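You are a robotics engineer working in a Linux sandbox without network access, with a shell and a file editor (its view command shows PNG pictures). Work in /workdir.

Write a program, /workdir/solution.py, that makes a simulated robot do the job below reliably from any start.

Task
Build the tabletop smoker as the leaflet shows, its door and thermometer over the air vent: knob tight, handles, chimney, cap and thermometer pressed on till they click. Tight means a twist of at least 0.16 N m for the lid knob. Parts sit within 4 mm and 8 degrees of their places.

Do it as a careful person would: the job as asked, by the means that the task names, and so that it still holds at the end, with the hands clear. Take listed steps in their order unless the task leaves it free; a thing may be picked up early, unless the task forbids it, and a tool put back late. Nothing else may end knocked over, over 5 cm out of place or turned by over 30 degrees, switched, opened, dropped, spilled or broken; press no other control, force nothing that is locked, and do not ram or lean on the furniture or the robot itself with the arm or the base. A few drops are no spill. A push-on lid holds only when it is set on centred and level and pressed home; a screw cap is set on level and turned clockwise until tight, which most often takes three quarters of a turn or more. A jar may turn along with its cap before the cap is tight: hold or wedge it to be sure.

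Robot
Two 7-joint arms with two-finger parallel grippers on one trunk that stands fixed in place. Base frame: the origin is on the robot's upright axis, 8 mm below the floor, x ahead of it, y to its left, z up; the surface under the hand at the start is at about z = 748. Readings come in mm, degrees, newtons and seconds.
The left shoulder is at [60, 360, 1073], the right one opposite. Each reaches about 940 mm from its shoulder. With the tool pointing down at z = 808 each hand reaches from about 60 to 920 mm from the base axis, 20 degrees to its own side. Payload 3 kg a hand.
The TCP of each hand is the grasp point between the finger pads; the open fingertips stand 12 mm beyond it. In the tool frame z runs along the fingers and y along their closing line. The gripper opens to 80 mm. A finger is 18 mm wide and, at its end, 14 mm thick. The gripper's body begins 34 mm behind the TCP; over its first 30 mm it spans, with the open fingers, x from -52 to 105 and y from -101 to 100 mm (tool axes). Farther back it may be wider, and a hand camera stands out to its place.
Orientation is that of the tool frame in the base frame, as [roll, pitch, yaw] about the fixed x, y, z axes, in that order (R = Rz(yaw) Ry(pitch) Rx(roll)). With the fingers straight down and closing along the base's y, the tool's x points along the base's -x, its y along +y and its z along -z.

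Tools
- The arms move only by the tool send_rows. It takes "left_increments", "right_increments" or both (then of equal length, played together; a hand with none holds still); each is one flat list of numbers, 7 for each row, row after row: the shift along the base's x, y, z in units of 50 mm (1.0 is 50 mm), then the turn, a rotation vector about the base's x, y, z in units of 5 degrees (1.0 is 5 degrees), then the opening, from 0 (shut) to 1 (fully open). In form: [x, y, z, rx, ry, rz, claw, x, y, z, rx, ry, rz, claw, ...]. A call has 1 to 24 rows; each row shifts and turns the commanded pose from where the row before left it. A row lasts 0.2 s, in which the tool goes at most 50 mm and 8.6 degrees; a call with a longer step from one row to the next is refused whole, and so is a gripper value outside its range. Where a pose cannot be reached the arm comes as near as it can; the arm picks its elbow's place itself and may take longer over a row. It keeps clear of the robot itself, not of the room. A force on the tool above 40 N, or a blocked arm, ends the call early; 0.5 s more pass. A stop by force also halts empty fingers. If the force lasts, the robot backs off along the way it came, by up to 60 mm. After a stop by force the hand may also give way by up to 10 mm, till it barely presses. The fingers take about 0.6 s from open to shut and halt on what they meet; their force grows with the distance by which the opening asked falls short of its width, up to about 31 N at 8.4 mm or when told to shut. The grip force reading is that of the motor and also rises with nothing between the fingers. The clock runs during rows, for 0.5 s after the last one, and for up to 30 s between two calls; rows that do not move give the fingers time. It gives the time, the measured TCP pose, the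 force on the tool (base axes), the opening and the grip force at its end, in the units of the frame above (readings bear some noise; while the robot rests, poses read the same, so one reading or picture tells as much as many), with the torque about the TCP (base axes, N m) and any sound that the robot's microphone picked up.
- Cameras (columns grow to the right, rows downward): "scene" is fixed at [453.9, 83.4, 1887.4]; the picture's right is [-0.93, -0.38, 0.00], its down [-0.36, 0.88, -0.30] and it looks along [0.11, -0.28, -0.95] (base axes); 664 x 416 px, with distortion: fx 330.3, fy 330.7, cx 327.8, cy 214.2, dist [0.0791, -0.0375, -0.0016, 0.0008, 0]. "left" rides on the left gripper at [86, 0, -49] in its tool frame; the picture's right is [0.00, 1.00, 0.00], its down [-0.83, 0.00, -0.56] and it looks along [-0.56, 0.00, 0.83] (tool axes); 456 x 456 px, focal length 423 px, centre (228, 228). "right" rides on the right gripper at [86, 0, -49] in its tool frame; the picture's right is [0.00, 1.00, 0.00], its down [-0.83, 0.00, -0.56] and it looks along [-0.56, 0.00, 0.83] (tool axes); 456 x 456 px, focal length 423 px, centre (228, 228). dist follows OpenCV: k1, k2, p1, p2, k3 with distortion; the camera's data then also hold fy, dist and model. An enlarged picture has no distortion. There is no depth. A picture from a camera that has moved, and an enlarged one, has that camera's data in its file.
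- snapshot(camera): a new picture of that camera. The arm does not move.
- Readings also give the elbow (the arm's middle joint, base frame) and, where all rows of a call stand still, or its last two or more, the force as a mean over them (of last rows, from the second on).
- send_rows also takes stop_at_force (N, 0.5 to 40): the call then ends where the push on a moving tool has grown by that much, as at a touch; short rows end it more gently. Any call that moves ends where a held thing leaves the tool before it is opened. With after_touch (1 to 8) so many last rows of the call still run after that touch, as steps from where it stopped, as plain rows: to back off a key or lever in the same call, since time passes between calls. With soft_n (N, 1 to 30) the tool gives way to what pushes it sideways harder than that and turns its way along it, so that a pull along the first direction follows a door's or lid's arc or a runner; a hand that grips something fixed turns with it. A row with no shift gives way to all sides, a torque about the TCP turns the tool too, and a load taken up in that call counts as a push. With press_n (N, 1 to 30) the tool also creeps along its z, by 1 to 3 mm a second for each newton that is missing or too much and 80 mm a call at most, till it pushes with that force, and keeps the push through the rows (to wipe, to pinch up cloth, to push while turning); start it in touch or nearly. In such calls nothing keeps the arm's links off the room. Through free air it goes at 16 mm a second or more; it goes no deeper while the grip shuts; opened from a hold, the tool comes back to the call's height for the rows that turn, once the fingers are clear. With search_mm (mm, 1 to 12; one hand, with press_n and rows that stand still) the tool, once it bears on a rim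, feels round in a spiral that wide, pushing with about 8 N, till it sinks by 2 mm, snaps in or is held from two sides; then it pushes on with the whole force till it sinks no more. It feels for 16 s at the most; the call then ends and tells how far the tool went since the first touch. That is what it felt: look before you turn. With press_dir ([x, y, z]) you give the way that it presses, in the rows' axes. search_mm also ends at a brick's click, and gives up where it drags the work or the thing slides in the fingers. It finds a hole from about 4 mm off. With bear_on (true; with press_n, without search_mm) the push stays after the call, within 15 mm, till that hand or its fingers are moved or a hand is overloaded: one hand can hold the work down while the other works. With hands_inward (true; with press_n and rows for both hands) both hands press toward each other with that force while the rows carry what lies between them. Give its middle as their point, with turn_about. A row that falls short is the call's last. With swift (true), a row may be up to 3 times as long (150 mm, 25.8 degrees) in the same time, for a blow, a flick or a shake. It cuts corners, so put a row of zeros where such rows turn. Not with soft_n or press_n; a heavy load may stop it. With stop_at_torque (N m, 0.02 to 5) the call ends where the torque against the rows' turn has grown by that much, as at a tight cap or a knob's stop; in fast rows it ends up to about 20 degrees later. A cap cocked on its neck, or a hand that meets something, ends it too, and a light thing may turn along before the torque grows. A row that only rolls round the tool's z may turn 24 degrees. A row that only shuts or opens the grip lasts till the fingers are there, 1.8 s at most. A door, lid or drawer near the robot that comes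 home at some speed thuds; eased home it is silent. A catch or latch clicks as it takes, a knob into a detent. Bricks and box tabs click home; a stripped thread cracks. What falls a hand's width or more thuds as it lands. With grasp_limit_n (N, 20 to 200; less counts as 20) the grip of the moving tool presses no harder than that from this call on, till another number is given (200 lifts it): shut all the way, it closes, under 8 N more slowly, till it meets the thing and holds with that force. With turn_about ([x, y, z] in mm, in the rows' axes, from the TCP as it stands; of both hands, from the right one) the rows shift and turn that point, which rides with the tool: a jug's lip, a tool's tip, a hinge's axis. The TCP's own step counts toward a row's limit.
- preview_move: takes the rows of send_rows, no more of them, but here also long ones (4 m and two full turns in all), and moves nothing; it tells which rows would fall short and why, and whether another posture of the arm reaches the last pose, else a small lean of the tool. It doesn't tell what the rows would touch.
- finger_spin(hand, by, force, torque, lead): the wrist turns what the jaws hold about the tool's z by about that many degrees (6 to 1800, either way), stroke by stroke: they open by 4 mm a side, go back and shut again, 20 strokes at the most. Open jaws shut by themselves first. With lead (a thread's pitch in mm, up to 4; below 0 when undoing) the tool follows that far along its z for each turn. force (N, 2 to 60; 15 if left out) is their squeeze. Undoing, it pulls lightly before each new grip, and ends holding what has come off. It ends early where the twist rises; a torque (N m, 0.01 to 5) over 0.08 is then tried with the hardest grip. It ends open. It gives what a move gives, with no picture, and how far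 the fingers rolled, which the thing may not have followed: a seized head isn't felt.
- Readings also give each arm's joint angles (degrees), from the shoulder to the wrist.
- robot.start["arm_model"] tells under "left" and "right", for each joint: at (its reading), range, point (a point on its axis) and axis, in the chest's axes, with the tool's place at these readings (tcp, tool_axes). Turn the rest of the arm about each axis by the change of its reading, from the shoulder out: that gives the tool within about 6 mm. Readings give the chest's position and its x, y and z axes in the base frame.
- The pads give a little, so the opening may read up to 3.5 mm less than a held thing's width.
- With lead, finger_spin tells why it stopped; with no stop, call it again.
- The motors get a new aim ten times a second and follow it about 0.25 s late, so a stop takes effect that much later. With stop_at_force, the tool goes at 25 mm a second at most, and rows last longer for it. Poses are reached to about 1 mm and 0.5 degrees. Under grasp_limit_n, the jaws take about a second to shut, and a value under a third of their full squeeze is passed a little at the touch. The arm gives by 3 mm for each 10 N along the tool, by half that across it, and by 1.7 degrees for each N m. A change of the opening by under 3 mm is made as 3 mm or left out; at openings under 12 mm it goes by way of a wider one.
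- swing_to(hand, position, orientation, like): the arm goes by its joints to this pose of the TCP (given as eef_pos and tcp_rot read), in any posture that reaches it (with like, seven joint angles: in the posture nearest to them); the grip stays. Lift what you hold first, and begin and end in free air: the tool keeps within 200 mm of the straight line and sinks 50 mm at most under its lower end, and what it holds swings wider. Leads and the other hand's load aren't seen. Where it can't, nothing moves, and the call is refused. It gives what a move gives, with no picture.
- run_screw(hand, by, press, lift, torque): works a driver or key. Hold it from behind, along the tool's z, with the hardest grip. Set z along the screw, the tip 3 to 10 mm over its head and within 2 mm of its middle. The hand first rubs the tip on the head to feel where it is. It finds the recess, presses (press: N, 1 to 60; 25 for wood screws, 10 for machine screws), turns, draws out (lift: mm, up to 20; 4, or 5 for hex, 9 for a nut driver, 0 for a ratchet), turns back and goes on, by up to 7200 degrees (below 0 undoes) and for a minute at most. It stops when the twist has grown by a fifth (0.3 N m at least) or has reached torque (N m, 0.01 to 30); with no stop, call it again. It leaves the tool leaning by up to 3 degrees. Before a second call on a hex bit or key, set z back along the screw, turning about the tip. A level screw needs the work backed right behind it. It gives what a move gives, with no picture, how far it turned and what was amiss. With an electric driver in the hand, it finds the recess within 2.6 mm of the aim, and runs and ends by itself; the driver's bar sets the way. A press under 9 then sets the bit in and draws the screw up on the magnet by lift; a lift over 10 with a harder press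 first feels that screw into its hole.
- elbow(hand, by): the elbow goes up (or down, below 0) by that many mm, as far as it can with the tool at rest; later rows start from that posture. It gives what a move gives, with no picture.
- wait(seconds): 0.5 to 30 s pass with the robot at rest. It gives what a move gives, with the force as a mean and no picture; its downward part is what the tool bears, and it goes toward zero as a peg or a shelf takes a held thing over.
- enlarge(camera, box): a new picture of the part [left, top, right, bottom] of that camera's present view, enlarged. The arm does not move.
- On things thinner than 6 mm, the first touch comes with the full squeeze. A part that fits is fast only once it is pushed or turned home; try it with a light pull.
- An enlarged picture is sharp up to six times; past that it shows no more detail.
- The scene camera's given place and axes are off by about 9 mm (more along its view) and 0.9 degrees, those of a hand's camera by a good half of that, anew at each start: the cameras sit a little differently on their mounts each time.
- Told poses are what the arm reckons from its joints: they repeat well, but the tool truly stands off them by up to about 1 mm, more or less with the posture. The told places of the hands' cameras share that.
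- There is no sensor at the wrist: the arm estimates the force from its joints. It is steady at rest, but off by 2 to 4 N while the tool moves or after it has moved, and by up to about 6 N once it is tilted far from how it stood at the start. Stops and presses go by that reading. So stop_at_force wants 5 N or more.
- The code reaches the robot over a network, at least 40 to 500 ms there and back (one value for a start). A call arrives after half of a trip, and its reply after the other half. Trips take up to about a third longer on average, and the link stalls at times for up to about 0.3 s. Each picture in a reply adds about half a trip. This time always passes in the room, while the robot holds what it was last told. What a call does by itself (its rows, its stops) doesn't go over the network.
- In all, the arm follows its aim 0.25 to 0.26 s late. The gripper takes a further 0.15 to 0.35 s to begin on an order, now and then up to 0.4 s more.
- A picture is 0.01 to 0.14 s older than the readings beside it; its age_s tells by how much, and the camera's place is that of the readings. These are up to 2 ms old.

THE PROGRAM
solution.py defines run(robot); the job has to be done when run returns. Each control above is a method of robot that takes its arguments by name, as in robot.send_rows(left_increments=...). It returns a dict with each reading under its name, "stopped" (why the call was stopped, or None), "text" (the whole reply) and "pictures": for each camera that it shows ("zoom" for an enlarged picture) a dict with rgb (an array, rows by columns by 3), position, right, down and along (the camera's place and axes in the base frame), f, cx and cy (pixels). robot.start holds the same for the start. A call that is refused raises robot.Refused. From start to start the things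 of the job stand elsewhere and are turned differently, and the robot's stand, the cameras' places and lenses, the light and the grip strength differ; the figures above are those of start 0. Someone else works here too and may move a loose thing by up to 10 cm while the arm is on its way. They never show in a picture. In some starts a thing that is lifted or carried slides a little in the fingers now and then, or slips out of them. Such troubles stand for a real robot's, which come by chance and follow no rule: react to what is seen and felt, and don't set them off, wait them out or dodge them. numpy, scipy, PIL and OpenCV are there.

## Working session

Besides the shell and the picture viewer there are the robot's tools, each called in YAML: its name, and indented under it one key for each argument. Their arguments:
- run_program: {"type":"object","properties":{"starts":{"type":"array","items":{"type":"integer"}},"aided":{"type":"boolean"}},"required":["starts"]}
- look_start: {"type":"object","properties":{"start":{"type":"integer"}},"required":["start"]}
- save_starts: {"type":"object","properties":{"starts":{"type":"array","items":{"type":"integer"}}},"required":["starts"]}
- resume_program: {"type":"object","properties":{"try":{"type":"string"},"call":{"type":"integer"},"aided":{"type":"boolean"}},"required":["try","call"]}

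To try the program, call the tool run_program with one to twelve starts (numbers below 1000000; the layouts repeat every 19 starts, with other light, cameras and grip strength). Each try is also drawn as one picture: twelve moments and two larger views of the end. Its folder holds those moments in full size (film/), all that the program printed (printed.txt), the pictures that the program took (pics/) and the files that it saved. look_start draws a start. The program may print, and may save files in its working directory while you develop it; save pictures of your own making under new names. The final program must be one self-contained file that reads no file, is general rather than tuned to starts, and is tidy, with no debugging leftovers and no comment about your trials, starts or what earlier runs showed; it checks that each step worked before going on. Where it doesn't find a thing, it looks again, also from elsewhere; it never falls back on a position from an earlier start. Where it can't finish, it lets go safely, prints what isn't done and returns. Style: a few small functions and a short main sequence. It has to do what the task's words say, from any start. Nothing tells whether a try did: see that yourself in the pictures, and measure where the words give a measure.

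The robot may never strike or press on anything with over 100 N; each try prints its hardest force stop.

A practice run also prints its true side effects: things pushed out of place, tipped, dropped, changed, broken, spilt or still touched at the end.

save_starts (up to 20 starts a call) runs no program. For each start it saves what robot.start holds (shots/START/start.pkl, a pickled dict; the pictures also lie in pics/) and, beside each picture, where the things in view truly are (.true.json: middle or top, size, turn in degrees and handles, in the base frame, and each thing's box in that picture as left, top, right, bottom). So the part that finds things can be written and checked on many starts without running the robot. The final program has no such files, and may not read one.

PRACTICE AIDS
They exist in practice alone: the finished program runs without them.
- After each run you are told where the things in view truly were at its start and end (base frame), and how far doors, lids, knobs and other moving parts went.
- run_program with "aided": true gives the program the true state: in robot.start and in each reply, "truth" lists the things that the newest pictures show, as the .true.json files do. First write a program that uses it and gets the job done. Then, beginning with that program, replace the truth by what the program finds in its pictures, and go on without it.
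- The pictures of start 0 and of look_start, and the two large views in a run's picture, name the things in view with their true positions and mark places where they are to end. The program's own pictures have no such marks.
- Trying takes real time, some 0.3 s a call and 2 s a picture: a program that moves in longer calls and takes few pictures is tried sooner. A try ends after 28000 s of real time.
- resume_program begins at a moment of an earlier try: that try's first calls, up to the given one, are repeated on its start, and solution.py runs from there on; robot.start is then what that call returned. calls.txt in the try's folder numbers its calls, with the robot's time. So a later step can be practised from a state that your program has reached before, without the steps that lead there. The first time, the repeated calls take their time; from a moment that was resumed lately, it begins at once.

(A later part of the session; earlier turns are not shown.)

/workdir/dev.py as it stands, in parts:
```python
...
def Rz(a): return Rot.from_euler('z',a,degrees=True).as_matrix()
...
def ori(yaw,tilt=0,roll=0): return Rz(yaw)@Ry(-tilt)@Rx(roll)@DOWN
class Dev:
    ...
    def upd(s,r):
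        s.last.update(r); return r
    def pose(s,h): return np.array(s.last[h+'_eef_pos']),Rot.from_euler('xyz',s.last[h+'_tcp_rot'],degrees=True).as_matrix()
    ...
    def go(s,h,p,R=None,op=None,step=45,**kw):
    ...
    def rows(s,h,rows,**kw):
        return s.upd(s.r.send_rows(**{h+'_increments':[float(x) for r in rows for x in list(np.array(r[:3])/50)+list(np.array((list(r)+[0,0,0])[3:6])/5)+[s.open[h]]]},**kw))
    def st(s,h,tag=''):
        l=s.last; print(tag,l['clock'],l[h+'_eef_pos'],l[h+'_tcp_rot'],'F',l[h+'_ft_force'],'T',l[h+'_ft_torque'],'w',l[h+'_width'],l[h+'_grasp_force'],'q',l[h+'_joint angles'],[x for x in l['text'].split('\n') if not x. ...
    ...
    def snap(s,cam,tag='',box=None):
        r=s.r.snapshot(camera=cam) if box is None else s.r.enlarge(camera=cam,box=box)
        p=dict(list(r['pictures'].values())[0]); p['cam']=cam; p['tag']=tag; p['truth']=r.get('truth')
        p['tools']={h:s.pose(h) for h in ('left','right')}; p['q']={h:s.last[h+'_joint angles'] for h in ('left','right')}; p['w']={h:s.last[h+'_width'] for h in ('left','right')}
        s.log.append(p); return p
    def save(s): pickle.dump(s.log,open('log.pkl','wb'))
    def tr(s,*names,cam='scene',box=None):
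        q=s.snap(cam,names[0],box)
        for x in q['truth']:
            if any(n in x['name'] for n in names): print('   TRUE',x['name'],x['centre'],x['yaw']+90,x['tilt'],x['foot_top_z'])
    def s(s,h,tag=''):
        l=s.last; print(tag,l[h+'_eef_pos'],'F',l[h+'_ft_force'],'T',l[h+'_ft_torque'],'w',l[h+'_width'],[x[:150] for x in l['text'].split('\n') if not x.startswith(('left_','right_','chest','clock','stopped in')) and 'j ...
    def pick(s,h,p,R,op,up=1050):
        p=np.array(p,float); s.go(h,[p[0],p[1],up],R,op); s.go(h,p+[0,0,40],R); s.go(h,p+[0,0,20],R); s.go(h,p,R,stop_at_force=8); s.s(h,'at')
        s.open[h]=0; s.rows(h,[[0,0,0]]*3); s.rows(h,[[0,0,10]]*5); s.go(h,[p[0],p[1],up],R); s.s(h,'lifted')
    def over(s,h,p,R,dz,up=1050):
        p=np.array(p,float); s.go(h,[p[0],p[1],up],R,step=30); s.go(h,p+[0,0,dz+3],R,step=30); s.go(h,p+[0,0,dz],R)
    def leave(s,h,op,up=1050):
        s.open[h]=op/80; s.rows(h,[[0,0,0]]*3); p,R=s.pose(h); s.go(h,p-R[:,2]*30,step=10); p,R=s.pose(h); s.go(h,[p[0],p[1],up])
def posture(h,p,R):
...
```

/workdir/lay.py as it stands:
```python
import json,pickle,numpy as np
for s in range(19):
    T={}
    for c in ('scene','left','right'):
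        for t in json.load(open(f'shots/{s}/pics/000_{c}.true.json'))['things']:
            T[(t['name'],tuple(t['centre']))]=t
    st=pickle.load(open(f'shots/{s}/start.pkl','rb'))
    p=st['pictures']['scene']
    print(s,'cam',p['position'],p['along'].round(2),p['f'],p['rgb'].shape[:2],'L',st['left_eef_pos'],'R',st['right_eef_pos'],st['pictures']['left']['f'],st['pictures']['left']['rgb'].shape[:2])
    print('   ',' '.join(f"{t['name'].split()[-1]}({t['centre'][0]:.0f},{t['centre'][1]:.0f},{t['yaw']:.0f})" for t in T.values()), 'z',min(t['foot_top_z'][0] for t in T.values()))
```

```bash
cd /workdir && python3 lay.py; cat runs/012_start0/calls.txt | tail -90; cat runs/012_start0/printed.txt | cut -c1-260
```

```text
0 cam [ 453.9   83.4 1887.4] [ 0.11 -0.28 -0.95] 330.3 (416, 664) L [485.3, 7.6, 1110.2] R [407.4, -364.8, 1083.6] 422.8 (456, 456)
    bowl(650,-298,-119) basket(643,-78,-129) chunk(516,-114,-111) barrel(901,-166,-144) door(372,-399,-119) pan(337,-559,-125) grate(705,111,-109) lid(553,-492,-100) handle(552,-691,-99) handle(544,-741,-99) chimney(437,-284,-119) cap(410,-334,-119) thermometer(467,-231,-119) stand(415,-323,-119) z 748.0
1 cam [ 419.6 -788.1 1425.1] [ 0.27  0.76 -0.59] 447.6 (416, 664) L [605.9, 256.0, 1138.6] R [516.6, -117.3, 1112.5] 422.8 (456, 456)
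    bowl(725,56,-79) basket(524,192,-79) chunk(523,85,-79) barrel(689,309,-79) door(574,-198,-79) pan(648,-340,-79) grate(534,417,-55) lid(783,-162,-79) handle(896,-315,-104) handle(884,-364,-104) knob(831,-423,33) chimney(552,-68,-79) cap(562,-124,-79) thermometer(541,-8,-79) stand(560,-112,-79) z 747.0
2 cam [ 427.5   41.5 1913.4] [ 0.18 -0.   -0.98] 412.4 (416, 664) L [483.6, 226.1, 1079.2] R [608.0, -251.4, 1126.8] 422.8 (456, 456)
    bowl(739,35,-62) basket(519,130,-83) chunk(487,-3,-160) barrel(679,260,-78) door(577,-250,-78) pan(661,-397,-77) grate(497,354,-68) lid(792,-196,-53) handle(898,-354,-106) handle(885,-402,-106) knob(949,-452,66) chimney(551,-120,-78) cap(563,-176,-78) thermometer(539,-61,-78) stand(560,-164,-78) hopper(434,550,-78) z 745.0
3 cam [ 564.8 -343.5 1843.2] [ 0.08  0.3  -0.95] 357.8 (416, 664) L [442.4, 269.4, 1028.9] R [505.7, -162.8, 1065.2] 422.8 (456, 456)
    bowl(735,59,-70) basket(540,161,-62) chunk(523,15,-78) barrel(729,331,-50) door(636,-242,-70) pan(735,-442,-51) grate(467,372,-60) lid(808,-158,-59) handle(904,-326,-55) handle(933,-367,-55) knob(680,-319,-39) chimney(593,-117,-70) cap(612,-171,-70) thermometer(573,-60,-70) stand(608,-159,-70) hopper(379,558,-70) z 735.0
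4 cam [ 546.2 -601.8 1721.9] [ 0.14  0.5  -0.86] 366.3 (416, 664) L [602.7, 309.8, 1099.8] R [487.0, -179.8, 1116.3] 422.8 (456, 456)
    bowl(753,32,-81) basket(554,167,-86) chunk(517,25,19) barrel(724,286,-81) door(597,-219,-81) pan(764,-495,131) grate(545,388,-71) lid(806,-187,-81) handle(870,-324,-68) handle(889,-370,-68) chimney(577,-88,-81) cap(586,-144,-81) thermometer(568,-28,-81) stand(584,-132,-81) spout(639,594,88) hopper(493,587,-81) z 732.0
5 cam [ 350.5  211.6 1877.6] [ 0.34 -0.11 -0.93] 472.3 (416, 664) L [584.2, 341.2, 1127.9] R [520.2, -82.7, 1131.8] 422.8 (456, 456)
    bowl(725,119,-67) basket(499,232,-75) chunk(494,47,154) barrel(656,361,-75) door(597,-183,-78) pan(715,-393,87) grate(469,446,-65) lid(783,-102,-75) handle(912,-258,-81) handle(920,-307,-81) knob(767,-229,-50) chimney(571,-53,-78) cap(583,-109,-78) thermometer(559,6,-78) stand(580,-97,-78) z 746.0
6 cam [ 354.8   65.4 1874.2] [ 0.25 -0.09 -0.96] 341.5 (416, 664) L [585.3, 183.7, 1040.2] R [552.4, -231.9, 1121.4] 422.8 (456, 456)
    bowl(726,-34,-62) basket(578,114,-51) chunk(509,10,-63) barrel(823,218,-66) door(642,-291,-66) pan(743,-522,50) grate(512,315,-68) lid(798,-253,-72) handle(925,-408,-91) handle(925,-458,-91) knob(729,-346,-46) chimney(590,-169,-66) cap(613,-221,-66) thermometer(567,-113,-66) stand(608,-210,-66) spout(594,525,91) z 744.0
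7 cam [ 410.9  -57.5 1927.5] [ 0.21 -0.07 -0.97] 327.6 (416, 664) L [536.4, 228.3, 1112.8] R [514.4, -322.5, 1101.0] 422.8 (456, 456)
    bowl(747,-75,-79) basket(551,7,-53) chunk(518,-89,-139) barrel(847,209,-54) door(598,-331,-79) pan(778,-607,-48) grate(529,274,-69) lid(812,-300,-67) handle(910,-408,-69) handle(927,-455,-69) knob(675,-409,37) chimney(575,-200,-79) cap(586,-256,-79) thermometer(564,-141,-79) stand(583,-245,-79) z 749.0
8 cam [ 208.5 -730.3 1711.6] [ 0.36  0.39 -0.85] 361.8 (416, 664) L [664.1, 53.5, 1117.3] R [440.2, -344.0, 1113.0] 422.8 (456, 456)
    bowl(704,-257,-111) basket(624,-52,-133) chunk(508,-137,173) barrel(923,-143,-116) door(409,-390,-126) pan(360,-656,-172) grate(723,152,-103) lid(600,-465,-106) handle(617,-668,-139) handle(579,-701,-139) knob(435,-503,-164) chimney(488,-283,-126) cap(454,-330,-126) thermometer(524,-235,-126) stand(461,-320,-126) z 745.0
9 cam [ 307.2 -315.1 2324.4] [ 0.19  0.27 -0.94] 560.1 (416, 664) L [456.4, 363.1, 1101.3] R [414.7, -584.6, 1059.2] 422.8 (456, 456)
    bowl(699,137,-73) basket(501,248,-79) chunk(501,79,54) barrel(807,378,-69) door(651,-146,-54) pan(736,-378,138) grate(443,461,-63) lid(782,-73,-73) handle(876,-208,-73) handle(890,-256,-73) knob(816,-292,144) chimney(575,-37,-54) cap(608,-84,-54) thermometer(541,12,-54) hopper(363,650,-73) z 744.0
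10 cam [ 305.1 -338.  2166.2] [ 0.24  0.26 -0.93] 528.8 (416, 664) L [525.5, 241.8, 1091.5] R [636.1, -157.2, 1056.7] 422.8 (456, 456)
    bowl(740,60,-80) basket(598,215,-51) chunk(495,119,-12) barrel(846,302,-60) door(595,-224,-80) pan(681,-417,-116) grate(543,410,-72) lid(794,-159,-80) handle(916,-298,-102) handle(906,-347,-102) knob(737,-262,-84) chimney(573,-93,-80) cap(583,-149,-80) thermometer(563,-34,-80) stand(581,-137,-80) rest(911,-323,-102) z 747.0
11 cam [ 378.7  300.8 2175.5] [ 0.15 -0.3  -0.94] 459.7 (416, 664) L [623.9, 135.9, 1084.4] R [488.8, -400.9, 1027.4] 422.8 (456, 456)
    bowl(700,-161,-115) basket(673,61,-105) chunk(552,78,171) barrel(888,29,-104) door(420,-295,-115) pan(384,-529,-151) grate(727,251,-105) lid(613,-375,-111) handle(621,-558,-99) handle(614,-607,-99) knob(326,-391,36) chimney(477,-176,-115) cap(453,-228,-115) thermometer(504,-122,-115) stand(458,-217,-115) rest(617,-583,-99) z 740.0
12 cam [ 387.8 -180.6 2228.7] [ 0.19  0.13 -0.97] 560.1 (416, 664) L [547.0, 306.8, 1092.4] R [481.1, -220.4, 1071.5] 422.8 (456, 456)
    bowl(729,30,-72) basket(513,140,-72) chunk(482,18,86) barrel(663,277,-72) door(610,-241,-72) pan(693,-387,50) grate(472,352,-62) lid(813,-179,-72) handle(899,-338,-62) handle(922,-383,-62) knob(830,-456,-177) chimney(572,-114,-72) cap(589,-168,-72) thermometer(555,-56,-72) stand(586,-157,-72) hopper(391,542,-72) z 735.0
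13 cam [ 470.4  -11.6 1898.9] [ 0.14 -0.15 -0.98] 362.6 (416, 664) L [408.4, 40.7, 1052.9] R [447.8, -478.8, 1114.3] 422.8 (456, 456)
    bowl(682,-268,-90) basket(634,-89,-81) chunk(509,-93,-107) barrel(865,-109,-101) door(379,-416,-121) pan(359,-692,-103) grate(668,134,-103) lid(578,-492,-113) handle(548,-634,-83) handle(554,-684,-83) knob(570,-755,70) chimney(449,-303,-121) cap(419,-352,-121) thermometer(480,-252,-121) stand(426,-342,-121) rest(551,-659,-83) z 738.0
14 cam [ 705.3  470.2 1587.2] [-0.06 -0.66 -0.75] 356.2 (416, 664) L [408.3, 41.2, 1076.1] R [438.6, -530.1, 1133.0] 422.8 (456, 456)
    bowl(682,-287,-118) basket(688,-65,-129) chunk(553,-140,-91) barrel(899,-136,-94) door(406,-392,-118) pan(381,-555,-104) grate(732,122,-108) lid(589,-493,-113) handle(580,-693,-117) handle(557,-738,-117) knob(466,-701,28) chimney(470,-276,-118) cap(443,-326,-118) thermometer(498,-223,-118) stand(448,-316,-118) rest(569,-716,-117) z 742.0
15 cam [ 597.7  303.1 1856.1] [ 0.09 -0.29 -0.95] 328.8 (416, 664) L [539.7, 221.7, 1093.0] R [472.9, -237.5, 1048.8] 422.8 (456, 456)
    bowl(789,-62,-113) basket(704,129,-93) chunk(597,52,-142) barrel(899,168,-113) door(516,-207,-115) pan(491,-366,-159) grate(821,336,-101) lid(716,-276,-113) handle(718,-438,-112) handle(699,-484,-112) knob(534,-506,126) chimney(574,-88,-115) cap(550,-139,-115) thermometer(600,-33,-115) stand(555,-128,-115) rest(709,-461,-112) z 738.0
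16 cam [ 500.   -21.4 1902.5] [ 0.18  0.05 -0.98] 516.1 (416, 664) L [489.7, 241.0, 1044.4] R [479.3, -210.4, 1132.7] 422.8 (456, 456)
    bowl(738,48,-81) basket(569,216,-66) chunk(487,135,52) barrel(840,236,-59) door(579,-201,-81) pan(643,-409,64) grate(535,406,-71) lid(789,-172,-81) handle(829,-350,-56) handle(857,-392,-56) knob(900,-300,-120) chimney(561,-70,-81) cap(569,-127,-81) thermometer(553,-10,-81) stand(567,-115,-81) hopper(485,606,-81) z 747.0
17 cam [ 177.8 -242.1 2168.3] [ 0.31  0.16 -0.94] 560.1 (416, 664) L [456.1, 278.3, 1115.0] R [619.0, -201.6, 1068.5] 422.8 (456, 456)
    bowl(766,57,-71) basket(519,151,-76) chunk(503,31,-69) barrel(678,277,-76) door(613,-208,-80) pan(667,-487,-68) grate(493,366,-66) lid(749,-195,-48) handle(918,-347,-90) handle(917,-397,-90) knob(840,-461,-37) chimney(592,-77,-80) cap(601,-133,-80) thermometer(582,-17,-80) stand(599,-121,-80) hopper(425,561,-76) z 738.0
18 cam [ 339.8  -13.8 1869.6] [ 0.28  0.   -0.96] 412.2 (416, 664) L [602.9, 209.9, 1112.3] R [618.1, -275.5, 1110.8] 422.8 (456, 456)
    bowl(741,10,-76) basket(556,118,-57) chunk(538,26,-76) barrel(782,305,-63) door(606,-253,-76) pan(706,-467,97) grate(504,348,-66) lid(803,-218,-64) handle(923,-372,-94) handle(920,-422,-94) knob(859,-314,-84) chimney(575,-124,-76) cap(589,-179,-76) thermometer(561,-65,-76) stand(586,-168,-76) z 747.0
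183 293.2 s send_rows
184 294.3 s send_rows
185 294.5 s enlarge
186 298.5 s send_rows
187 301.4 s send_rows
188 302.3 s send_rows
189 303.7 s send_rows
190 305.4 s send_rows
191 307.1 s send_rows
192 309.2 s send_rows
193 313.6 s send_rows
194 314.8 s send_rows
195 315.7 s send_rows
196 317.4 s send_rows
197 317.6 s enlarge
198 318.9 s wait
199 320.2 s send_rows
200 323.7 s send_rows
201 325.2 s send_rows
202 327.5 s send_rows
203 327.8 s enlarge
204 329.0 s send_rows
205 330.1 s send_rows
206 331.2 s send_rows
207 332.3 s send_rows
208 333.4 s send_rows
209 333.6 s enlarge
210 335.8 s send_rows
211 337.1 s send_rows
212 338.3 s send_rows
213 342.6 s send_rows
214 344.9 s send_rows
215 346.0 s send_rows
216 347.5 s send_rows
217 349.2 s send_rows
218 350.9 s send_rows
219 353.0 s send_rows
220 355.6 s send_rows
221 356.7 s send_rows
222 357.6 s send_rows
223 360.4 s send_rows
224 362.3 s send_rows
225 364.2 s send_rows
226 366.1 s send_rows
227 368.0 s send_rows
228 369.9 s send_rows
229 372.0 s send_rows
230 373.5 s send_rows
231 374.4 s send_rows
232 374.6 s enlarge
233 376.9 s send_rows
234 379.5 s send_rows
235 380.4 s send_rows
236 381.8 s send_rows
237 383.6 s send_rows
238 385.4 s send_rows
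239 388.3 s send_rows
240 391.0 s send_rows
241 392.0 s send_rows
242 392.9 s send_rows
243 395.5 s send_rows
244 397.4 s send_rows
245 399.3 s send_rows
246 401.2 s send_rows
247 403.1 s send_rows
248 405.2 s send_rows
249 406.5 s send_rows
250 407.4 s send_rows
251 407.6 s enlarge
252 409.9 s send_rows
253 412.3 s send_rows
254 413.2 s send_rows
255 414.7 s send_rows
256 416.4 s send_rows
257 418.2 s send_rows
258 420.6 s send_rows
259 422.4 s send_rows
260 423.7 s send_rows
261 424.6 s send_rows
262 427.7 s send_rows
263 429.6 s send_rows
264 431.5 s send_rows
265 433.4 s send_rows
266 435.3 s send_rows
267 437.2 s send_rows
268 439.1 s send_rows
269 441.2 s send_rows
270 442.7 s send_rows
271 444.0 s send_rows
272 444.2 s enlarge
0 327.5 [647.1, -296.8, 1049.8] [-180.0, -0.1, -61.7] F [-0.2, -1.1, 2.2] T [0.08, -0.14, 0.12] w 28.8 30.6 q [-62.7, 29.7, 78.5, 109.6, -31.8, 67.4, -90.9] ['stopped in row 7 (right hand): the torque grew by the amount asked; the commanded pose is now the mea
   TRUE smoker lid [647.0, -297.0, 995.0] -28.0 0 [960.0, 1030.0]
   TRUE lid knob [647.0, -297.0, 1037.0] 235.0 0 [1020.0, 1054.0]
[{'name': 'leaflet', 'centre': [811.0, -660.0, 881.0], 'size': [420.0, 193.0, 265.0], 'yaw': -119.0, 'tilt': 0, 'foot_top_z': [748.0, 1014.0]}]
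-63.6 [647.1, -296.8, 1049.7] F [-3.4, -2.4, 13.6] T [0.09, -0.05, 0.07] w 28.8 []
-65.6 [647.1, -296.7, 1049.7] F [-3.7, -2.9, 17.8] T [0.04, -0.02, 0.06] w 28.8 []
-67.6 [647.1, -296.7, 1049.6] F [-3.2, -2.2, 13.6] T [-0.03, 0.08, 0.09] w 28.8 []
-69.6 [647.2, -296.7, 1049.6] F [-2.9, -1.8, 16.6] T [-0.11, 0.18, 0.1] w 28.8 []
-71.5 [647.2, -296.7, 1049.6] F [-3.8, -1.7, 14.1] T [-0.06, 0.05, 0.04] w 28.8 []
   TRUE smoker lid [647.0, -297.0, 995.0] -28.0 0 [960.0, 1030.0]
   TRUE lid knob [647.0, -297.0, 1037.0] 226.0 0 [1020.0, 1054.0]
at [437.4, -283.8, 807.9] F [0.2, -0.9, 3.2] T [0.22, -0.05, 0.08] w 44.8 []
lifted [438.1, -284.4, 1130.4] F [-0.8, -0.1, -0.7] T [-0.08, -0.22, -0.01] w 27.0 []
STOP stopped in row 10 (right hand): the force on the tool changed by as much as
chimney [686.7, -318.3, 1067.2] F [1.9, 0.0, 1.4] T [0.02, -0.04, 0.13] w 27.0 []
6 [686.9, -318.3, 1067.1] F [1.5, 0.2, 5.3] T [-0.01, -0.03, 0.14] w 27.0 []
10 [687.2, -318.4, 1067.0] F [1.3, -1.0, 8.9] T [-0.04, -0.01, 0.16] w 27.0 []
14 [687.5, -318.4, 1067.0] F [0.2, -1.2, 12.9] T [0.01, 0.0, 0.17] w 27.0 []
17 [687.5, -318.4, 1066.9] F [-0.6, -1.1, 16.9] T [0.02, 0.03, 0.16] w 27.0 []
20 [687.1, -318.6, 1066.2] F [-1.8, -0.3, 19.4] T [-0.03, -0.01, 0.13] w 27.0 ['heard: snap']
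   TRUE chimney [687.0, -319.0, 1046.0] -29.0 0 [1016.0, 1076.0]
   TRUE chimney cap [410.0, -334.0, 772.0] -29.0 0 [758.0, 786.0]
at [409.1, -334.5, 778.3] F [-0.1, -0.3, 0.7] T [0.08, -0.19, 0.14] w 54.1 []
lifted [409.3, -334.4, 1130.7] F [0.8, -0.4, 0.0] T [-0.03, 0.03, 0.08] w 36.8 []
STOP stopped in row 9 (right hand): the force on the tool changed by as much as 
cap [686.7, -318.6, 1087.8] F [0.9, -0.4, 2.1] T [0.0, -0.09, 0.07] w 36.8 []
6 [686.9, -318.6, 1087.8] F [0.5, -0.2, 6.0] T [0.0, -0.08, 0.08] w 36.8 []
10 [687.1, -318.8, 1087.7] F [0.3, -0.4, 9.3] T [0.03, -0.07, 0.06] w 36.8 []
14 [687.0, -318.7, 1087.6] F [0.5, -0.2, 15.2] T [0.02, 0.07, 0.1] w 36.8 []
17 [686.8, -318.9, 1086.5] F [1.4, 0.0, 15.9] T [-0.09, -0.04, 0.12] w 36.8 ['heard: snap']
   TRUE chimney cap [687.0, -319.0, 1081.0] -28.0 0 [1067.0, 1095.0]
at [467.0, -232.1, 808.1] F [0.9, 1.1, 1.2] T [-0.08, 0.08, 0.02] w 53.8 []
lifted [467.6, -233.1, 1129.7] F [1.0, -1.3, 0.5] T [0.18, -0.08, -0.06] w 35.0 []
STOP stopped in row 12 (right hand): the force on the tool changed by as much as
thermo [607.0, -274.4, 1061.9] F [0.4, -1.1, -2.0] T [0.24, -0.11, 0.23] w 35.0 []
6 [607.1, -274.5, 1061.2] F [-1.0, -1.8, 5.7] T [0.32, 0.18, 0.22] w 35.0 []
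10 [607.0, -274.8, 1057.8] F [-2.1, -1.3, 7.0] T [0.18, -0.05, 0.08] w 35.0 []
14 [607.0, -274.7, 1054.9] F [-1.8, -1.5, 12.1] T [0.08, 0.09, 0.1] w 35.0 []
17 [607.8, -274.6, 1054.2] F [-0.9, -2.7, 16.3] T [0.05, -0.02, 0.16] w 34.9 []
20 [607.7, -274.6, 1053.3] F [-2.1, -2.3, 18.3] T [0.04, -0.07, 0.11] w 34.9 []
25 [607.7, -274.7, 1046.8] F [-1.8, -3.0, 17.5] T [0.09, -0.06, 0.1] w 34.9 []
   TRUE lid thermometer [607.0, -274.0, 1023.0] -29.0 1 [997.0, 1049.0]
243.38375306129456
```

View /workdir/runs/012_start0/film.png

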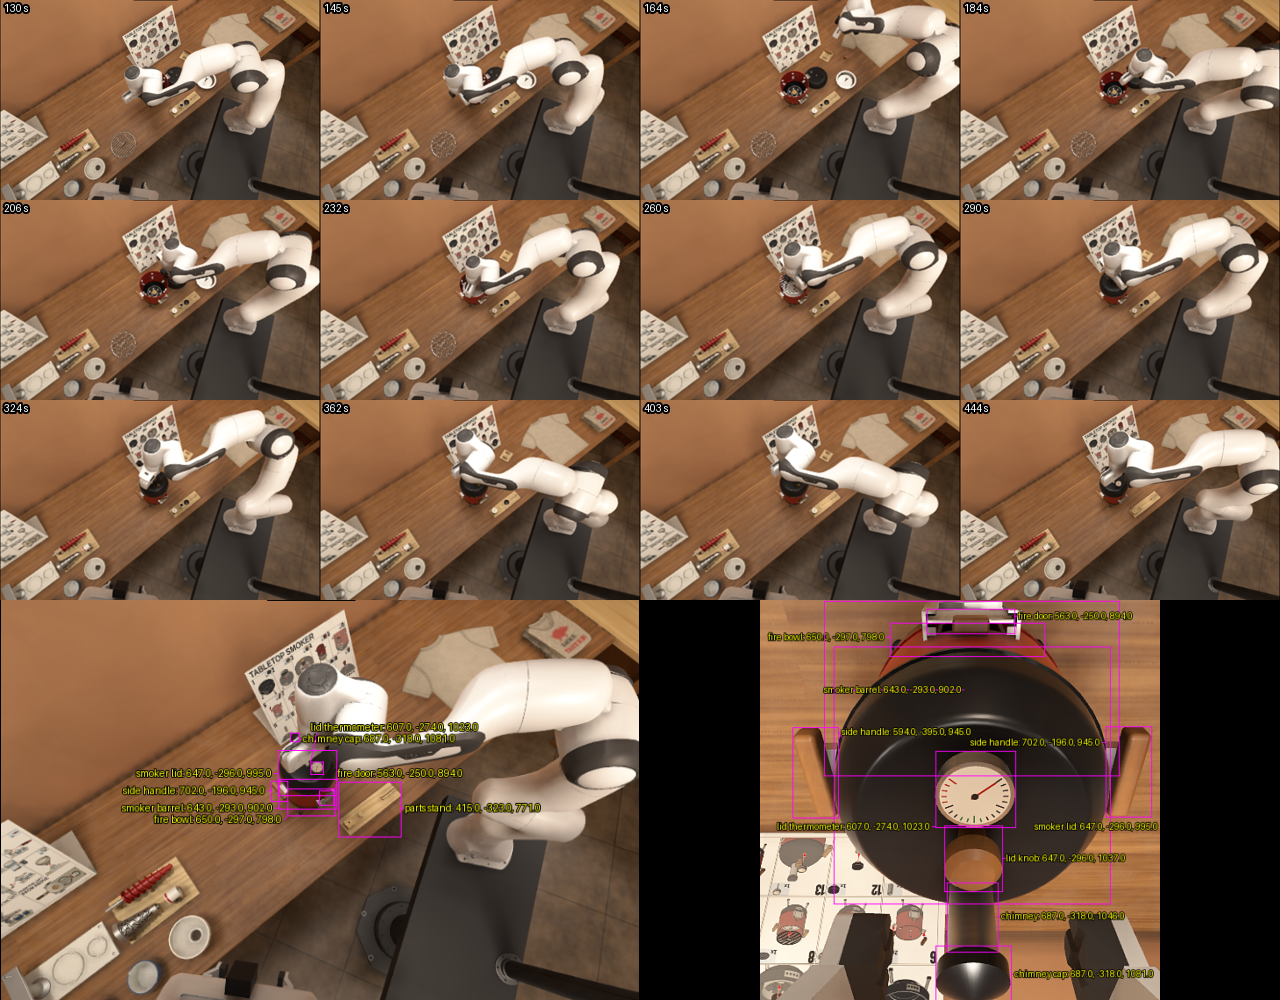

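```bash
cd /workdir && cat dev.py > solution.py && cat >> solution.py <<'EOF'
def run(robot):
    d=Dev(robot); t=time.time(); h='right'; Z=748.4; Y=-29; d.open[h]=0; d.upd(robot.wait(seconds=.5))
    B=lambda x,y,z: np.array([647,-296.7,Z])+Rz(Y)@[x,y,z]
    bx=[128,148,328,348]
    z=d.pose(h)[0][2]-Z
    d.leave(h,45,1130); p=B(0,0,1130-Z)
    d.upd(robot.swing_to(hand=h,position=list(p),orientation=list(Rot.from_matrix(ori(60)).as_euler('xyz',degrees=True)),like=[float(x) for x in posture(h,p,ori(60))[0]]))
    done=False
    for k in range(9):
        p=B(0,0,z)
        d.open[h]=42/80; d.rows(h,[[0,0,0]]*2); d.go(h,p,ori(165)); d.open[h]=0; d.rows(h,[[0,0,0]]*2); d.st(h,'gripped')
        d.rows(h,[[0,0,0]]*4,press_n=8,bear_on=True); d.s(h,'pressed')
        for j in range(4):
            r=d.rows(h,[[0,0,0,0,0,-6]]*10,press_n=8,bear_on=True,stop_at_torque=.5); d.st(h,(k,j))
            if r['stopped']: done=True; break
        z=d.pose(h)[0][2]-Z
        d.tr('knob','smoker lid',cam='left',box=bx)
        if done: break
    for k in range(12):
        d.rows(h,[[0,0,0,0,0,-1.5]]*2,press_n=8+k,bear_on=True); d.s(h,d.last[h+'_tcp_rot'][2])
        if k%3==2: d.tr('knob','smoker lid','barrel',cam='left',box=bx)
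    d.leave(h,45,1130)
    d.save(); print(time.time()-t)
EOF
```

```text
(no output)
```

resume_program:
  try: "011_start0"
  call: 197
  aided: true

```text
start 0: the program ran to its end; ended at 503 s after 92 calls; force stops 1, the hardest at 42 N; side effects: none; picture: runs/013_start0/film.png
truly, at the start (base frame, mm): fire bowl middle [650.0, -298.0, 798.0], turned -119.0 degrees; charcoal basket middle [643.0, -78.0, 769.0], turned -129.0 degrees; hickory chunk middle [516.0, -114.0, 766.0], turned -111.0 degrees; smoker barrel middle [901.0, -166.0, 814.0], turned -144.0 degrees; fire door middle [372.0, -399.0, 792.0], turned -119.0 degrees; water pan middle [337.0, -559.0, 780.0], turned -125.0 degrees; cooking grate middle [705.0, 111.0, 761.0], turned -109.0 degrees; smoker lid middle [553.0, -492.0, 783.0], turned -100.0 degrees; side handle middle [552.0, -691.0, 771.0], turned -99.0 degrees; side handle middle [544.0, -741.0, 771.0], turned -99.0 degrees; chimney middle [437.0, -284.0, 788.0], turned -119.0 degrees; chimney cap middle [410.0, -334.0, 772.0], turned -119.0 degrees; lid thermometer middle [467.0, -231.0, 784.0], turned -119.0 degrees; parts stand middle [415.0, -323.0, 771.0], turned -119.0 degrees
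truly, at the end (base frame, mm): fire bowl middle [651.0, -298.0, 798.0], turned -119.0 degrees; smoker barrel middle [643.0, -293.0, 902.0], turned -127.0 degrees; fire door middle [572.0, -238.0, 894.0], turned -127.0 degrees; smoker lid middle [646.0, -297.0, 995.0], turned 109.0 degrees; side handle middle [716.0, -207.0, 945.0], turned -127.0 degrees; side handle middle [579.0, -387.0, 945.0], turned -125.0 degrees; lid knob middle [646.0, -297.0, 1033.0], turned 63.0 degrees; chimney middle [437.0, -284.0, 788.0], turned -119.0 degrees; chimney cap middle [410.0, -334.0, 772.0], turned -119.0 degrees; lid thermometer middle [467.0, -231.0, 784.0], turned -119.0 degrees; parts stand middle [415.0, -323.0, 771.0], turned -119.0 degrees
ool passed its limit at 42 N (the readings are from after the stop); the commanded pose is now the measured one']
   TRUE smoker lid [646.0, -297.0, 995.0] 232.0 0 [960.0, 1030.0]
   TRUE lid knob [646.0, -297.0, 1034.0] 187.0 0 [1017.0, 1051.0]
-176.6 [649.1, -296.8, 1028.6] F [-1.7, -1.0, 10.2] T [0.11, -0.02, 0.46] w 23.7 ['stops so far: 1, the hardest at 42 N']
-179.4 [649.3, -296.9, 1028.6] F [0.5, -1.8, 8.4] T [0.12, 0.19, 0.38] w 23.7 ['stops so far: 1, the hardest at 42 N']
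177.2 [649.6, -297.0, 1028.6] F [-0.8, -1.6, 10.6] T [0.07, 0.1, 0.4] w 23.7 ['stops so far: 1, the hardest at 42 N']
   TRUE smoker barrel [643.0, -293.0, 902.0] -37.0 0 [836.0, 968.0]
   TRUE smoker lid [647.0, -297.0, 995.0] 224.0 0 [960.0, 1030.0]
   TRUE lid knob [647.0, -297.0, 1034.0] 179.0 0 [1017.0, 1051.0]
174.6 [649.6, -297.0, 1028.6] F [1.0, 0.1, 11.2] T [0.03, 0.16, 0.43] w 23.7 ['stops so far: 1, the hardest at 42 N']
171.6 [649.6, -297.0, 1028.6] F [-1.0, -1.1, 12.5] T [0.03, 0.14, 0.31] w 23.7 ['stops so far: 1, the hardest at 42 N']
168.7 [649.8, -296.7, 1028.6] F [-1.3, -0.8, 15.3] T [0.17, -0.04, 0.44] w 23.7 ['stops so far: 1, the hardest at 42 N']
   TRUE smoker barrel [643.0, -293.0, 902.0] -37.0 0 [836.0, 968.0]
   TRUE smoker lid [647.0, -296.0, 995.0] 216.0 0 [960.0, 1030.0]
   TRUE lid knob [647.0, -296.0, 1034.0] 170.0 0 [1017.0, 1051.0]
165.6 [650.0, -296.6, 1028.6] F [-1.9, -0.8, 12.8] T [0.18, -0.24, 0.47] w 23.7 ['stops so far: 1, the hardest at 42 N']
162.6 [650.1, -296.5, 1028.6] F [0.3, -0.1, 15.6] T [0.0, 0.05, 0.54] w 23.7 ['stops so far: 1, the hardest at 42 N']
159.8 [650.2, -296.4, 1028.6] F [-0.2, -1.5, 16.8] T [0.07, 0.07, 0.65] w 23.7 ['stops so far: 1, the hardest at 42 N']
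   TRUE smoker barrel [643.0, -293.0, 902.0] -37.0 0 [836.0, 968.0]
   TRUE smoker lid [648.0, -296.0, 995.0] 207.0 0 [960.0, 1030.0]
   TRUE lid knob [648.0, -296.0, 1034.0] 162.0 0 [1017.0, 1051.0]
156.9 [650.3, -296.2, 1028.6] F [-1.1, -1.1, 17.5] T [0.0, 0.18, 0.77] w 23.5 ['stops so far: 1, the hardest at 42 N']
153.8 [650.4, -296.3, 1028.6] F [-0.6, -1.9, 16.5] T [0.19, -0.01, 0.71] w 23.5 ['stops so far: 1, the hardest at 42 N']
150.9 [650.0, -296.6, 1028.6] F [-1.6, -1.6, 19.4] T [0.0, 0.12, 0.78] w 23.5 ['stops so far: 1, the hardest at 42 N']
   TRUE smoker barrel [643.0, -293.0, 902.0] -37.0 0 [836.0, 968.0]
   TRUE smoker lid [648.0, -295.0, 995.0] 199.0 0 [960.0, 1030.0]
   TRUE lid knob [648.0, -295.0, 1034.0] 153.0 0 [1017.0, 1051.0]
599.2538461685181
```

```bash
cd /workdir && cut -c1-230 runs/013_start0/printed.txt | head -80
```

```text
gripped 332.4 [646.7, -296.4, 1050.2] [180.0, 0.3, -15.1] F [0.7, -0.1, 0.6] T [-0.05, 0.1, 0.14] w 28.8 30.8 q [-1.4, 8.5, 7.9, 110.9, -1.2, 61.0, -157.9] []
pressed [646.7, -296.4, 1050.1] F [-1.1, -0.4, 7.7] T [-0.02, 0.12, 0.16] w 28.8 []
(0, 0) 336.6 [647.2, -296.0, 1049.7] [-179.8, 0.2, -75.0] F [0.0, -1.1, 6.8] T [0.15, -0.05, 0.17] w 28.8 30.7 q [1.8, 8.3, 4.5, 111.2, -0.5, 60.3, -98.5] []
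(0, 1) 339.3 [647.6, -296.1, 1049.5] [-179.6, 0.4, -134.8] F [2.3, -0.4, 7.8] T [0.21, 0.09, 0.03] w 28.8 31.1 q [5.1, 8.2, 1.2, 111.5, -0.2, 59.8, -38.9] []
(0, 2) 342.0 [647.6, -296.8, 1049.1] [-179.9, 0.6, 165.0] F [2.2, -0.7, 7.2] T [0.26, 0.1, 0.03] w 28.8 31.2 q [8.4, 8.2, -2.2, 111.6, 0.0, 59.7, 21.1] []
(0, 3) 344.7 [647.4, -297.1, 1048.9] [179.8, 0.3, 104.9] F [-0.9, -0.1, 7.2] T [0.01, 0.1, 0.13] w 28.8 31.2 q [11.6, 8.4, -5.7, 111.3, 0.7, 60.2, 80.7] []
   TRUE smoker lid [647.0, -297.0, 995.0] -28.0 0 [960.0, 1030.0]
   TRUE lid knob [647.0, -297.0, 1037.0] 47.0 0 [1020.0, 1054.0]
gripped 356.3 [646.9, -296.9, 1047.5] [179.9, -0.2, -14.9] F [0.1, 0.2, 1.1] T [0.0, -0.09, -0.02] w 28.6 30.7 q [-2.9, 8.5, 9.5, 111.5, -1.8, 60.0, -157.7] []
pressed [646.9, -296.9, 1047.4] F [-2.0, -0.1, 8.4] T [0.04, -0.03, 0.01] w 28.6 []
(1, 0) 360.5 [647.1, -296.8, 1047.2] [-179.9, -0.3, -75.0] F [-1.2, -2.1, 8.2] T [0.09, 0.02, 0.13] w 28.8 30.2 q [0.6, 8.5, 5.9, 111.4, -1.3, 60.0, -97.9] []
(1, 1) 363.2 [647.3, -296.9, 1047.0] [-179.8, 0.1, -135.0] F [-2.7, -0.6, 7.1] T [0.0, -0.14, 0.19] w 28.8 31.4 q [3.9, 8.5, 2.3, 111.4, -0.5, 59.9, -38.5] []
(1, 2) 365.9 [647.4, -297.0, 1046.9] [-180.0, 0.1, 165.3] F [-2.0, -1.2, 8.0] T [0.08, 0.0, 0.22] w 28.8 30.7 q [7.3, 8.5, -1.2, 111.4, 0.2, 60.0, 20.7] []
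(1, 3) 368.6 [647.2, -297.2, 1046.7] [179.9, 0.0, 105.0] F [-1.4, -0.8, 7.3] T [-0.01, -0.01, 0.01] w 28.8 31.5 q [10.7, 8.5, -4.9, 111.4, 0.9, 60.0, 80.5] []
   TRUE smoker lid [647.0, -297.0, 995.0] -29.0 0 [960.0, 1030.0]
   TRUE lid knob [647.0, -297.0, 1036.0] 165.0 0 [1019.0, 1053.0]
gripped 379.8 [646.8, -296.5, 1046.1] [-179.8, -0.2, -15.0] F [0.2, -0.8, 0.5] T [0.15, 0.02, 0.07] w 29.0 31.1 q [-3.7, 8.5, 10.3, 111.7, -1.6, 59.7, -157.7] []
pressed [646.8, -296.5, 1046.1] F [-2.1, -1.1, 7.6] T [0.13, 0.06, 0.05] w 29.0 []
(2, 0) 384.0 [647.1, -296.2, 1045.9] [-179.7, -0.3, -74.7] F [-0.4, -0.9, 7.5] T [0.07, 0.11, 0.09] w 29.0 30.5 q [-0.2, 8.5, 6.7, 111.7, -1.4, 59.5, -98.2] []
(2, 1) 386.8 [647.5, -296.4, 1045.9] [-179.6, 0.1, -134.9] F [-0.4, 1.0, 9.1] T [-0.09, -0.27, -0.03] w 29.0 30.9 q [3.3, 8.5, 3.1, 111.6, -0.7, 59.6, -38.4] []
(2, 2) 389.5 [647.5, -296.9, 1045.6] [180.0, 0.2, 165.1] F [0.0, 0.2, 7.3] T [0.0, -0.2, -0.03] w 29.0 30.8 q [6.7, 8.6, -0.6, 111.5, 0.0, 59.7, 21.0] []
(2, 3) 392.6 [647.2, -297.0, 1045.4] [179.9, -0.1, 105.3] F [2.3, 0.8, 8.3] T [-0.03, 0.03, 0.07] w 29.0 31.0 q [10.1, 8.6, -4.2, 111.4, 0.9, 59.9, 80.2] []
   TRUE smoker lid [647.0, -297.0, 995.0] -29.0 0 [960.0, 1030.0]
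   TRUE lid knob [647.0, -297.0, 1035.0] -74.0 0 [1018.0, 1053.0]
gripped 403.6 [646.8, -296.8, 1044.2] [179.7, -0.3, -15.5] F [0.1, 0.1, 0.3] T [0.11, -0.23, 0.17] w 28.6 30.1 q [-4.5, 8.7, 11.3, 111.7, -2.4, 59.6, -156.7] []
pressed [646.9, -296.8, 1044.1] F [-2.4, -0.3, 7.4] T [0.17, -0.26, 0.1] w 28.6 []
(3, 0) 407.8 [647.2, -296.5, 1043.8] [-179.9, -0.2, -75.0] F [-0.8, -1.1, 6.8] T [0.12, 0.13, 0.05] w 28.6 31.1 q [-0.9, 8.7, 7.5, 111.7, -1.6, 59.5, -97.8] []
(3, 1) 410.5 [647.6, -296.3, 1043.4] [-179.8, 0.2, -135.2] F [1.2, -0.9, 6.9] T [0.03, -0.04, 0.24] w 28.6 30.7 q [2.6, 8.7, 3.7, 111.7, -0.6, 59.4, -38.2] []
(3, 2) 413.2 [647.7, -296.7, 1043.3] [180.0, 0.3, 164.6] F [2.3, 0.2, 7.4] T [0.01, -0.01, 0.09] w 28.6 30.7 q [6.2, 8.7, 0.0, 111.7, -0.1, 59.3, 21.6] []
(3, 3) 415.9 [647.3, -297.2, 1043.2] [179.7, 0.1, 104.6] F [-1.7, -3.1, 8.4] T [0.21, 0.06, 0.09] w 28.6 30.8 q [9.7, 8.7, -3.7, 111.8, 0.6, 59.3, 81.1] []
   TRUE smoker lid [647.0, -297.0, 995.0] -29.0 0 [960.0, 1030.0]
   TRUE lid knob [647.0, -297.0, 1035.0] 47.0 0 [1018.0, 1052.0]
gripped 426.6 [647.3, -296.7, 1041.8] [-179.9, -0.4, -14.9] F [1.2, 0.1, 0.6] T [0.05, -0.11, 0.1] w 29.8 31.0 q [-5.1, 8.8, 11.8, 112.1, -2.1, 58.9, -157.5] []
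pressed [647.3, -296.7, 1041.8] F [-0.8, -0.5, 7.7] T [0.04, -0.04, 0.1] w 29.8 []
(4, 0) 430.8 [647.5, -296.5, 1041.6] [-179.7, -0.4, -74.8] F [2.7, 1.2, 7.8] T [-0.07, -0.04, 0.09] w 29.8 30.7 q [-1.3, 8.8, 7.9, 112.0, -1.8, 59.0, -97.7] []
(4, 1) 433.5 [647.6, -296.6, 1041.4] [-179.6, -0.1, -135.1] F [0.5, 0.5, 9.4] T [0.01, -0.16, 0.08] w 29.8 30.7 q [2.3, 8.9, 4.1, 111.8, -1.2, 59.2, -37.9] []
(4, 2) 436.2 [647.6, -297.0, 1041.2] [-179.7, 0.1, 165.2] F [-2.2, 0.6, 7.4] T [-0.17, -0.07, 0.02] w 29.8 30.6 q [5.9, 9.0, 0.4, 111.6, -0.4, 59.5, 21.2] []
(4, 3) 438.9 [647.1, -297.2, 1040.8] [-179.8, 0.0, 105.0] F [-1.4, 0.1, 8.5] T [-0.03, -0.07, 0.13] w 29.8 31.3 q [9.5, 9.0, -3.5, 111.5, 0.6, 59.7, 80.8] []
   TRUE smoker lid [647.0, -297.0, 995.0] -28.0 0 [960.0, 1030.0]
   TRUE lid knob [647.0, -297.0, 1034.0] 166.0 0 [1017.0, 1051.0]
gripped 449.8 [646.9, -296.3, 1039.3] [179.8, -0.3, -15.1] F [0.9, -2.1, -0.2] T [0.12, 0.02, 0.05] w 30.1 31.0 q [-5.6, 9.0, 12.4, 112.1, -2.6, 59.0, -157.0] []
pressed [646.9, -296.3, 1039.3] F [-0.7, -2.6, 8.8] T [0.11, 0.09, 0.01] w 30.1 []
(5, 0) 454.4 [647.8, -295.2, 1039.4] [-180.0, -0.4, -75.1] F [2.8, 2.4, 7.4] T [-0.21, -0.04, 0.12] w 30.1 31.5 q [-1.7, 9.1, 8.5, 111.8, -2.0, 59.1, -97.2] []
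(5, 1) 457.1 [648.9, -295.9, 1039.0] [-179.9, -0.2, -134.9] F [4.2, 1.1, 9.2] T [0.08, -0.01, 0.0] w 30.1 30.9 q [2.0, 9.3, 4.5, 111.4, -1.1, 59.4, -38.1] []
(5, 2) 459.8 [648.6, -297.8, 1039.0] [180.0, 0.1, 165.1] F [2.4, -0.8, 8.4] T [-0.07, 0.03, 0.17] w 30.1 30.8 q [5.5, 9.2, 0.5, 111.7, -0.2, 59.0, 21.0] []
(5, 3) 462.5 [647.4, -297.5, 1038.9] [179.9, 0.0, 105.4] F [-0.4, -1.4, 8.8] T [-0.24, -0.06, 0.34] w 30.1 30.9 q [9.2, 9.0, -3.3, 111.9, 0.7, 59.0, 80.2] []
   TRUE smoker lid [647.0, -295.0, 995.0] -29.0 0 [960.0, 1030.0]
   TRUE lid knob [647.0, -295.0, 1033.0] -72.0 0 [1016.0, 1051.0]
gripped 473.5 [646.5, -296.6, 1037.6] [-180.0, -0.2, -14.7] F [2.2, -0.3, 0.3] T [0.1, 0.0, 0.26] w 29.4 31.6 q [-6.0, 9.0, 12.7, 112.4, -2.4, 58.6, -157.5] []
pressed [646.5, -296.6, 1037.6] F [-0.1, -0.9, 7.8] T [0.07, 0.07, 0.3] w 29.4 []
(6, 0) 478.1 [646.7, -296.5, 1033.5] [-179.9, -0.1, -74.3] F [0.6, 0.6, 7.5] T [0.0, 0.07, 0.36] w 29.6 30.8 q [-2.1, 9.3, 8.7, 112.5, -1.7, 58.2, -98.3] []
(6, 1) 481.3 [648.2, -295.8, 1028.6] [179.9, 0.2, -134.8] F [6.5, 2.9, 4.9] T [-0.03, 0.07, 0.2] w 23.7 30.7 q [1.8, 9.7, 4.6, 112.6, -0.7, 57.7, -38.5] []
(6, 2) 483.9 [648.5, -297.1, 1028.8] [179.9, 0.2, -174.5] F [-1.5, -0.3, 2.0] T [0.0, -0.15, 0.1] w 23.7 31.0 q [4.4, 9.7, 1.8, 112.6, -0.2, 57.6, 0.7] ['stops so far: 1, the hardest at 42 N', 'stopped in row 8 (right hand): the f
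   TRUE smoker lid [646.0, -297.0, 995.0] 232.0 0 [960.0, 1030.0]
   TRUE lid knob [646.0, -297.0, 1034.0] 187.0 0 [1017.0, 1051.0]
-176.6 [649.1, -296.8, 1028.6] F [-1.7, -1.0, 10.2] T [0.11, -0.02, 0.46] w 23.7 ['stops so far: 1, the hardest at 42 N']
-179.4 [649.3, -296.9, 1028.6] F [0.5, -1.8, 8.4] T [0.12, 0.19, 0.38] w 23.7 ['stops so far: 1, the hardest at 42 N']
177.2 [649.6, -297.0, 1028.6] F [-0.8, -1.6, 10.6] T [0.07, 0.1, 0.4] w 23.7 ['stops so far: 1, the hardest at 42 N']
   TRUE smoker barrel [643.0, -293.0, 902.0] -37.0 0 [836.0, 968.0]
   TRUE smoker lid [647.0, -297.0, 995.0] 224.0 0 [960.0, 1030.0]
   TRUE lid knob [647.0, -297.0, 1034.0] 179.0 0 [1017.0, 1051.0]
174.6 [649.6, -297.0, 1028.6] F [1.0, 0.1, 11.2] T [0.03, 0.16, 0.43] w 23.7 ['stops so far: 1, the hardest at 42 N']
171.6 [649.6, -297.0, 1028.6] F [-1.0, -1.1, 12.5] T [0.03, 0.14, 0.31] w 23.7 ['stops so far: 1, the hardest at 42 N']
168.7 [649.8, -296.7, 1028.6] F [-1.3, -0.8, 15.3] T [0.17, -0.04, 0.44] w 23.7 ['stops so far: 1, the hardest at 42 N']
   TRUE smoker barrel [643.0, -293.0, 902.0] -37.0 0 [836.0, 968.0]
   TRUE smoker lid [647.0, -296.0, 995.0] 216.0 0 [960.0, 1030.0]
   TRUE lid knob [647.0, -296.0, 1034.0] 170.0 0 [1017.0, 1051.0]
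165.6 [650.0, -296.6, 1028.6] F [-1.9, -0.8, 12.8] T [0.18, -0.24, 0.47] w 23.7 ['stops so far: 1, the hardest at 42 N']
162.6 [650.1, -296.5, 1028.6] F [0.3, -0.1, 15.6] T [0.0, 0.05, 0.54] w 23.7 ['stops so far: 1, the hardest at 42 N']
159.8 [650.2, -296.4, 1028.6] F [-0.2, -1.5, 16.8] T [0.07, 0.07, 0.65] w 23.7 ['stops so far: 1, the hardest at 42 N']
   TRUE smoker barrel [643.0, -293.0, 902.0] -37.0 0 [836.0, 968.0]
   TRUE smoker lid [648.0, -296.0, 995.0] 207.0 0 [960.0, 1030.0]
   TRUE lid knob [648.0, -296.0, 1034.0] 162.0 0 [1017.0, 1051.0]
156.9 [650.3, -296.2, 1028.6] F [-1.1, -1.1, 17.5] T [0.0, 0.18, 0.77] w 23.5 ['stops so far: 1, the hardest at 42 N']
153.8 [650.4, -296.3, 1028.6] F [-0.6, -1.9, 16.5] T [0.19, -0.01, 0.71] w 23.5 ['stops so far: 1, the hardest at 42 N']
150.9 [650.0, -296.6, 1028.6] F [-1.6, -1.6, 19.4] T [0.0, 0.12, 0.78] w 23.5 ['stops so far: 1, the hardest at 42 N']
   TRUE smoker barrel [643.0, -293.0, 902.0] -37.0 0 [836.0, 968.0]
   TRUE smoker lid [648.0, -295.0, 995.0] 199.0 0 [960.0, 1030.0]
   TRUE lid knob [648.0, -295.0, 1034.0] 153.0 0 [1017.0, 1051.0]
599.2538461685181
```

```bash
cd /workdir
cat dev.py > solution.py && cat >> solution.py <<'EOF'
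def run(robot):
    d=Dev(robot); t=time.time(); h='right'; Z=748.4; Y=-29; d.upd(robot.wait(seconds=.5))
    B=lambda x,y,z: np.array([647,-296.7,Z])+Rz(Y)@[x,y,z]
    bx=[128,148,328,348]
    name,p0,op,p,dz=('thermo',[467.3,-232,808],52,B(-46,0,280+10),50)
    d.pick(h,p0,ori(-29),op,1130); d.over(h,p,ori(-29),dz,1130); d.snap('left','above',bx); d.go(h,p+[0,0,20],ori(-29),stop_at_force=5,step=2.5); d.s(h,name); d.snap('left','in',bx)
    d.leave(h,op,1100); d.tr(name,cam='left',box=bx)
    d.open[h]=0; d.rows(h,[[0,0,0]]*2)
    d.go(h,B(-46,0,292+12-2),ori(-29),stop_at_force=6,step=2.5); d.s(h,name)
    for f in (6,10,14,17,20,25,25,25):
        if 'snap' in d.last['text']: break
        d.rows(h,[[0,0,0]]*6,press_n=f); d.s(h,f)
    d.go(h,B(-46,0,380)); d.tr(name,cam='left',box=bx)
    d.save(); print(time.time()-t)
EOF
```

```text
(no output)
```

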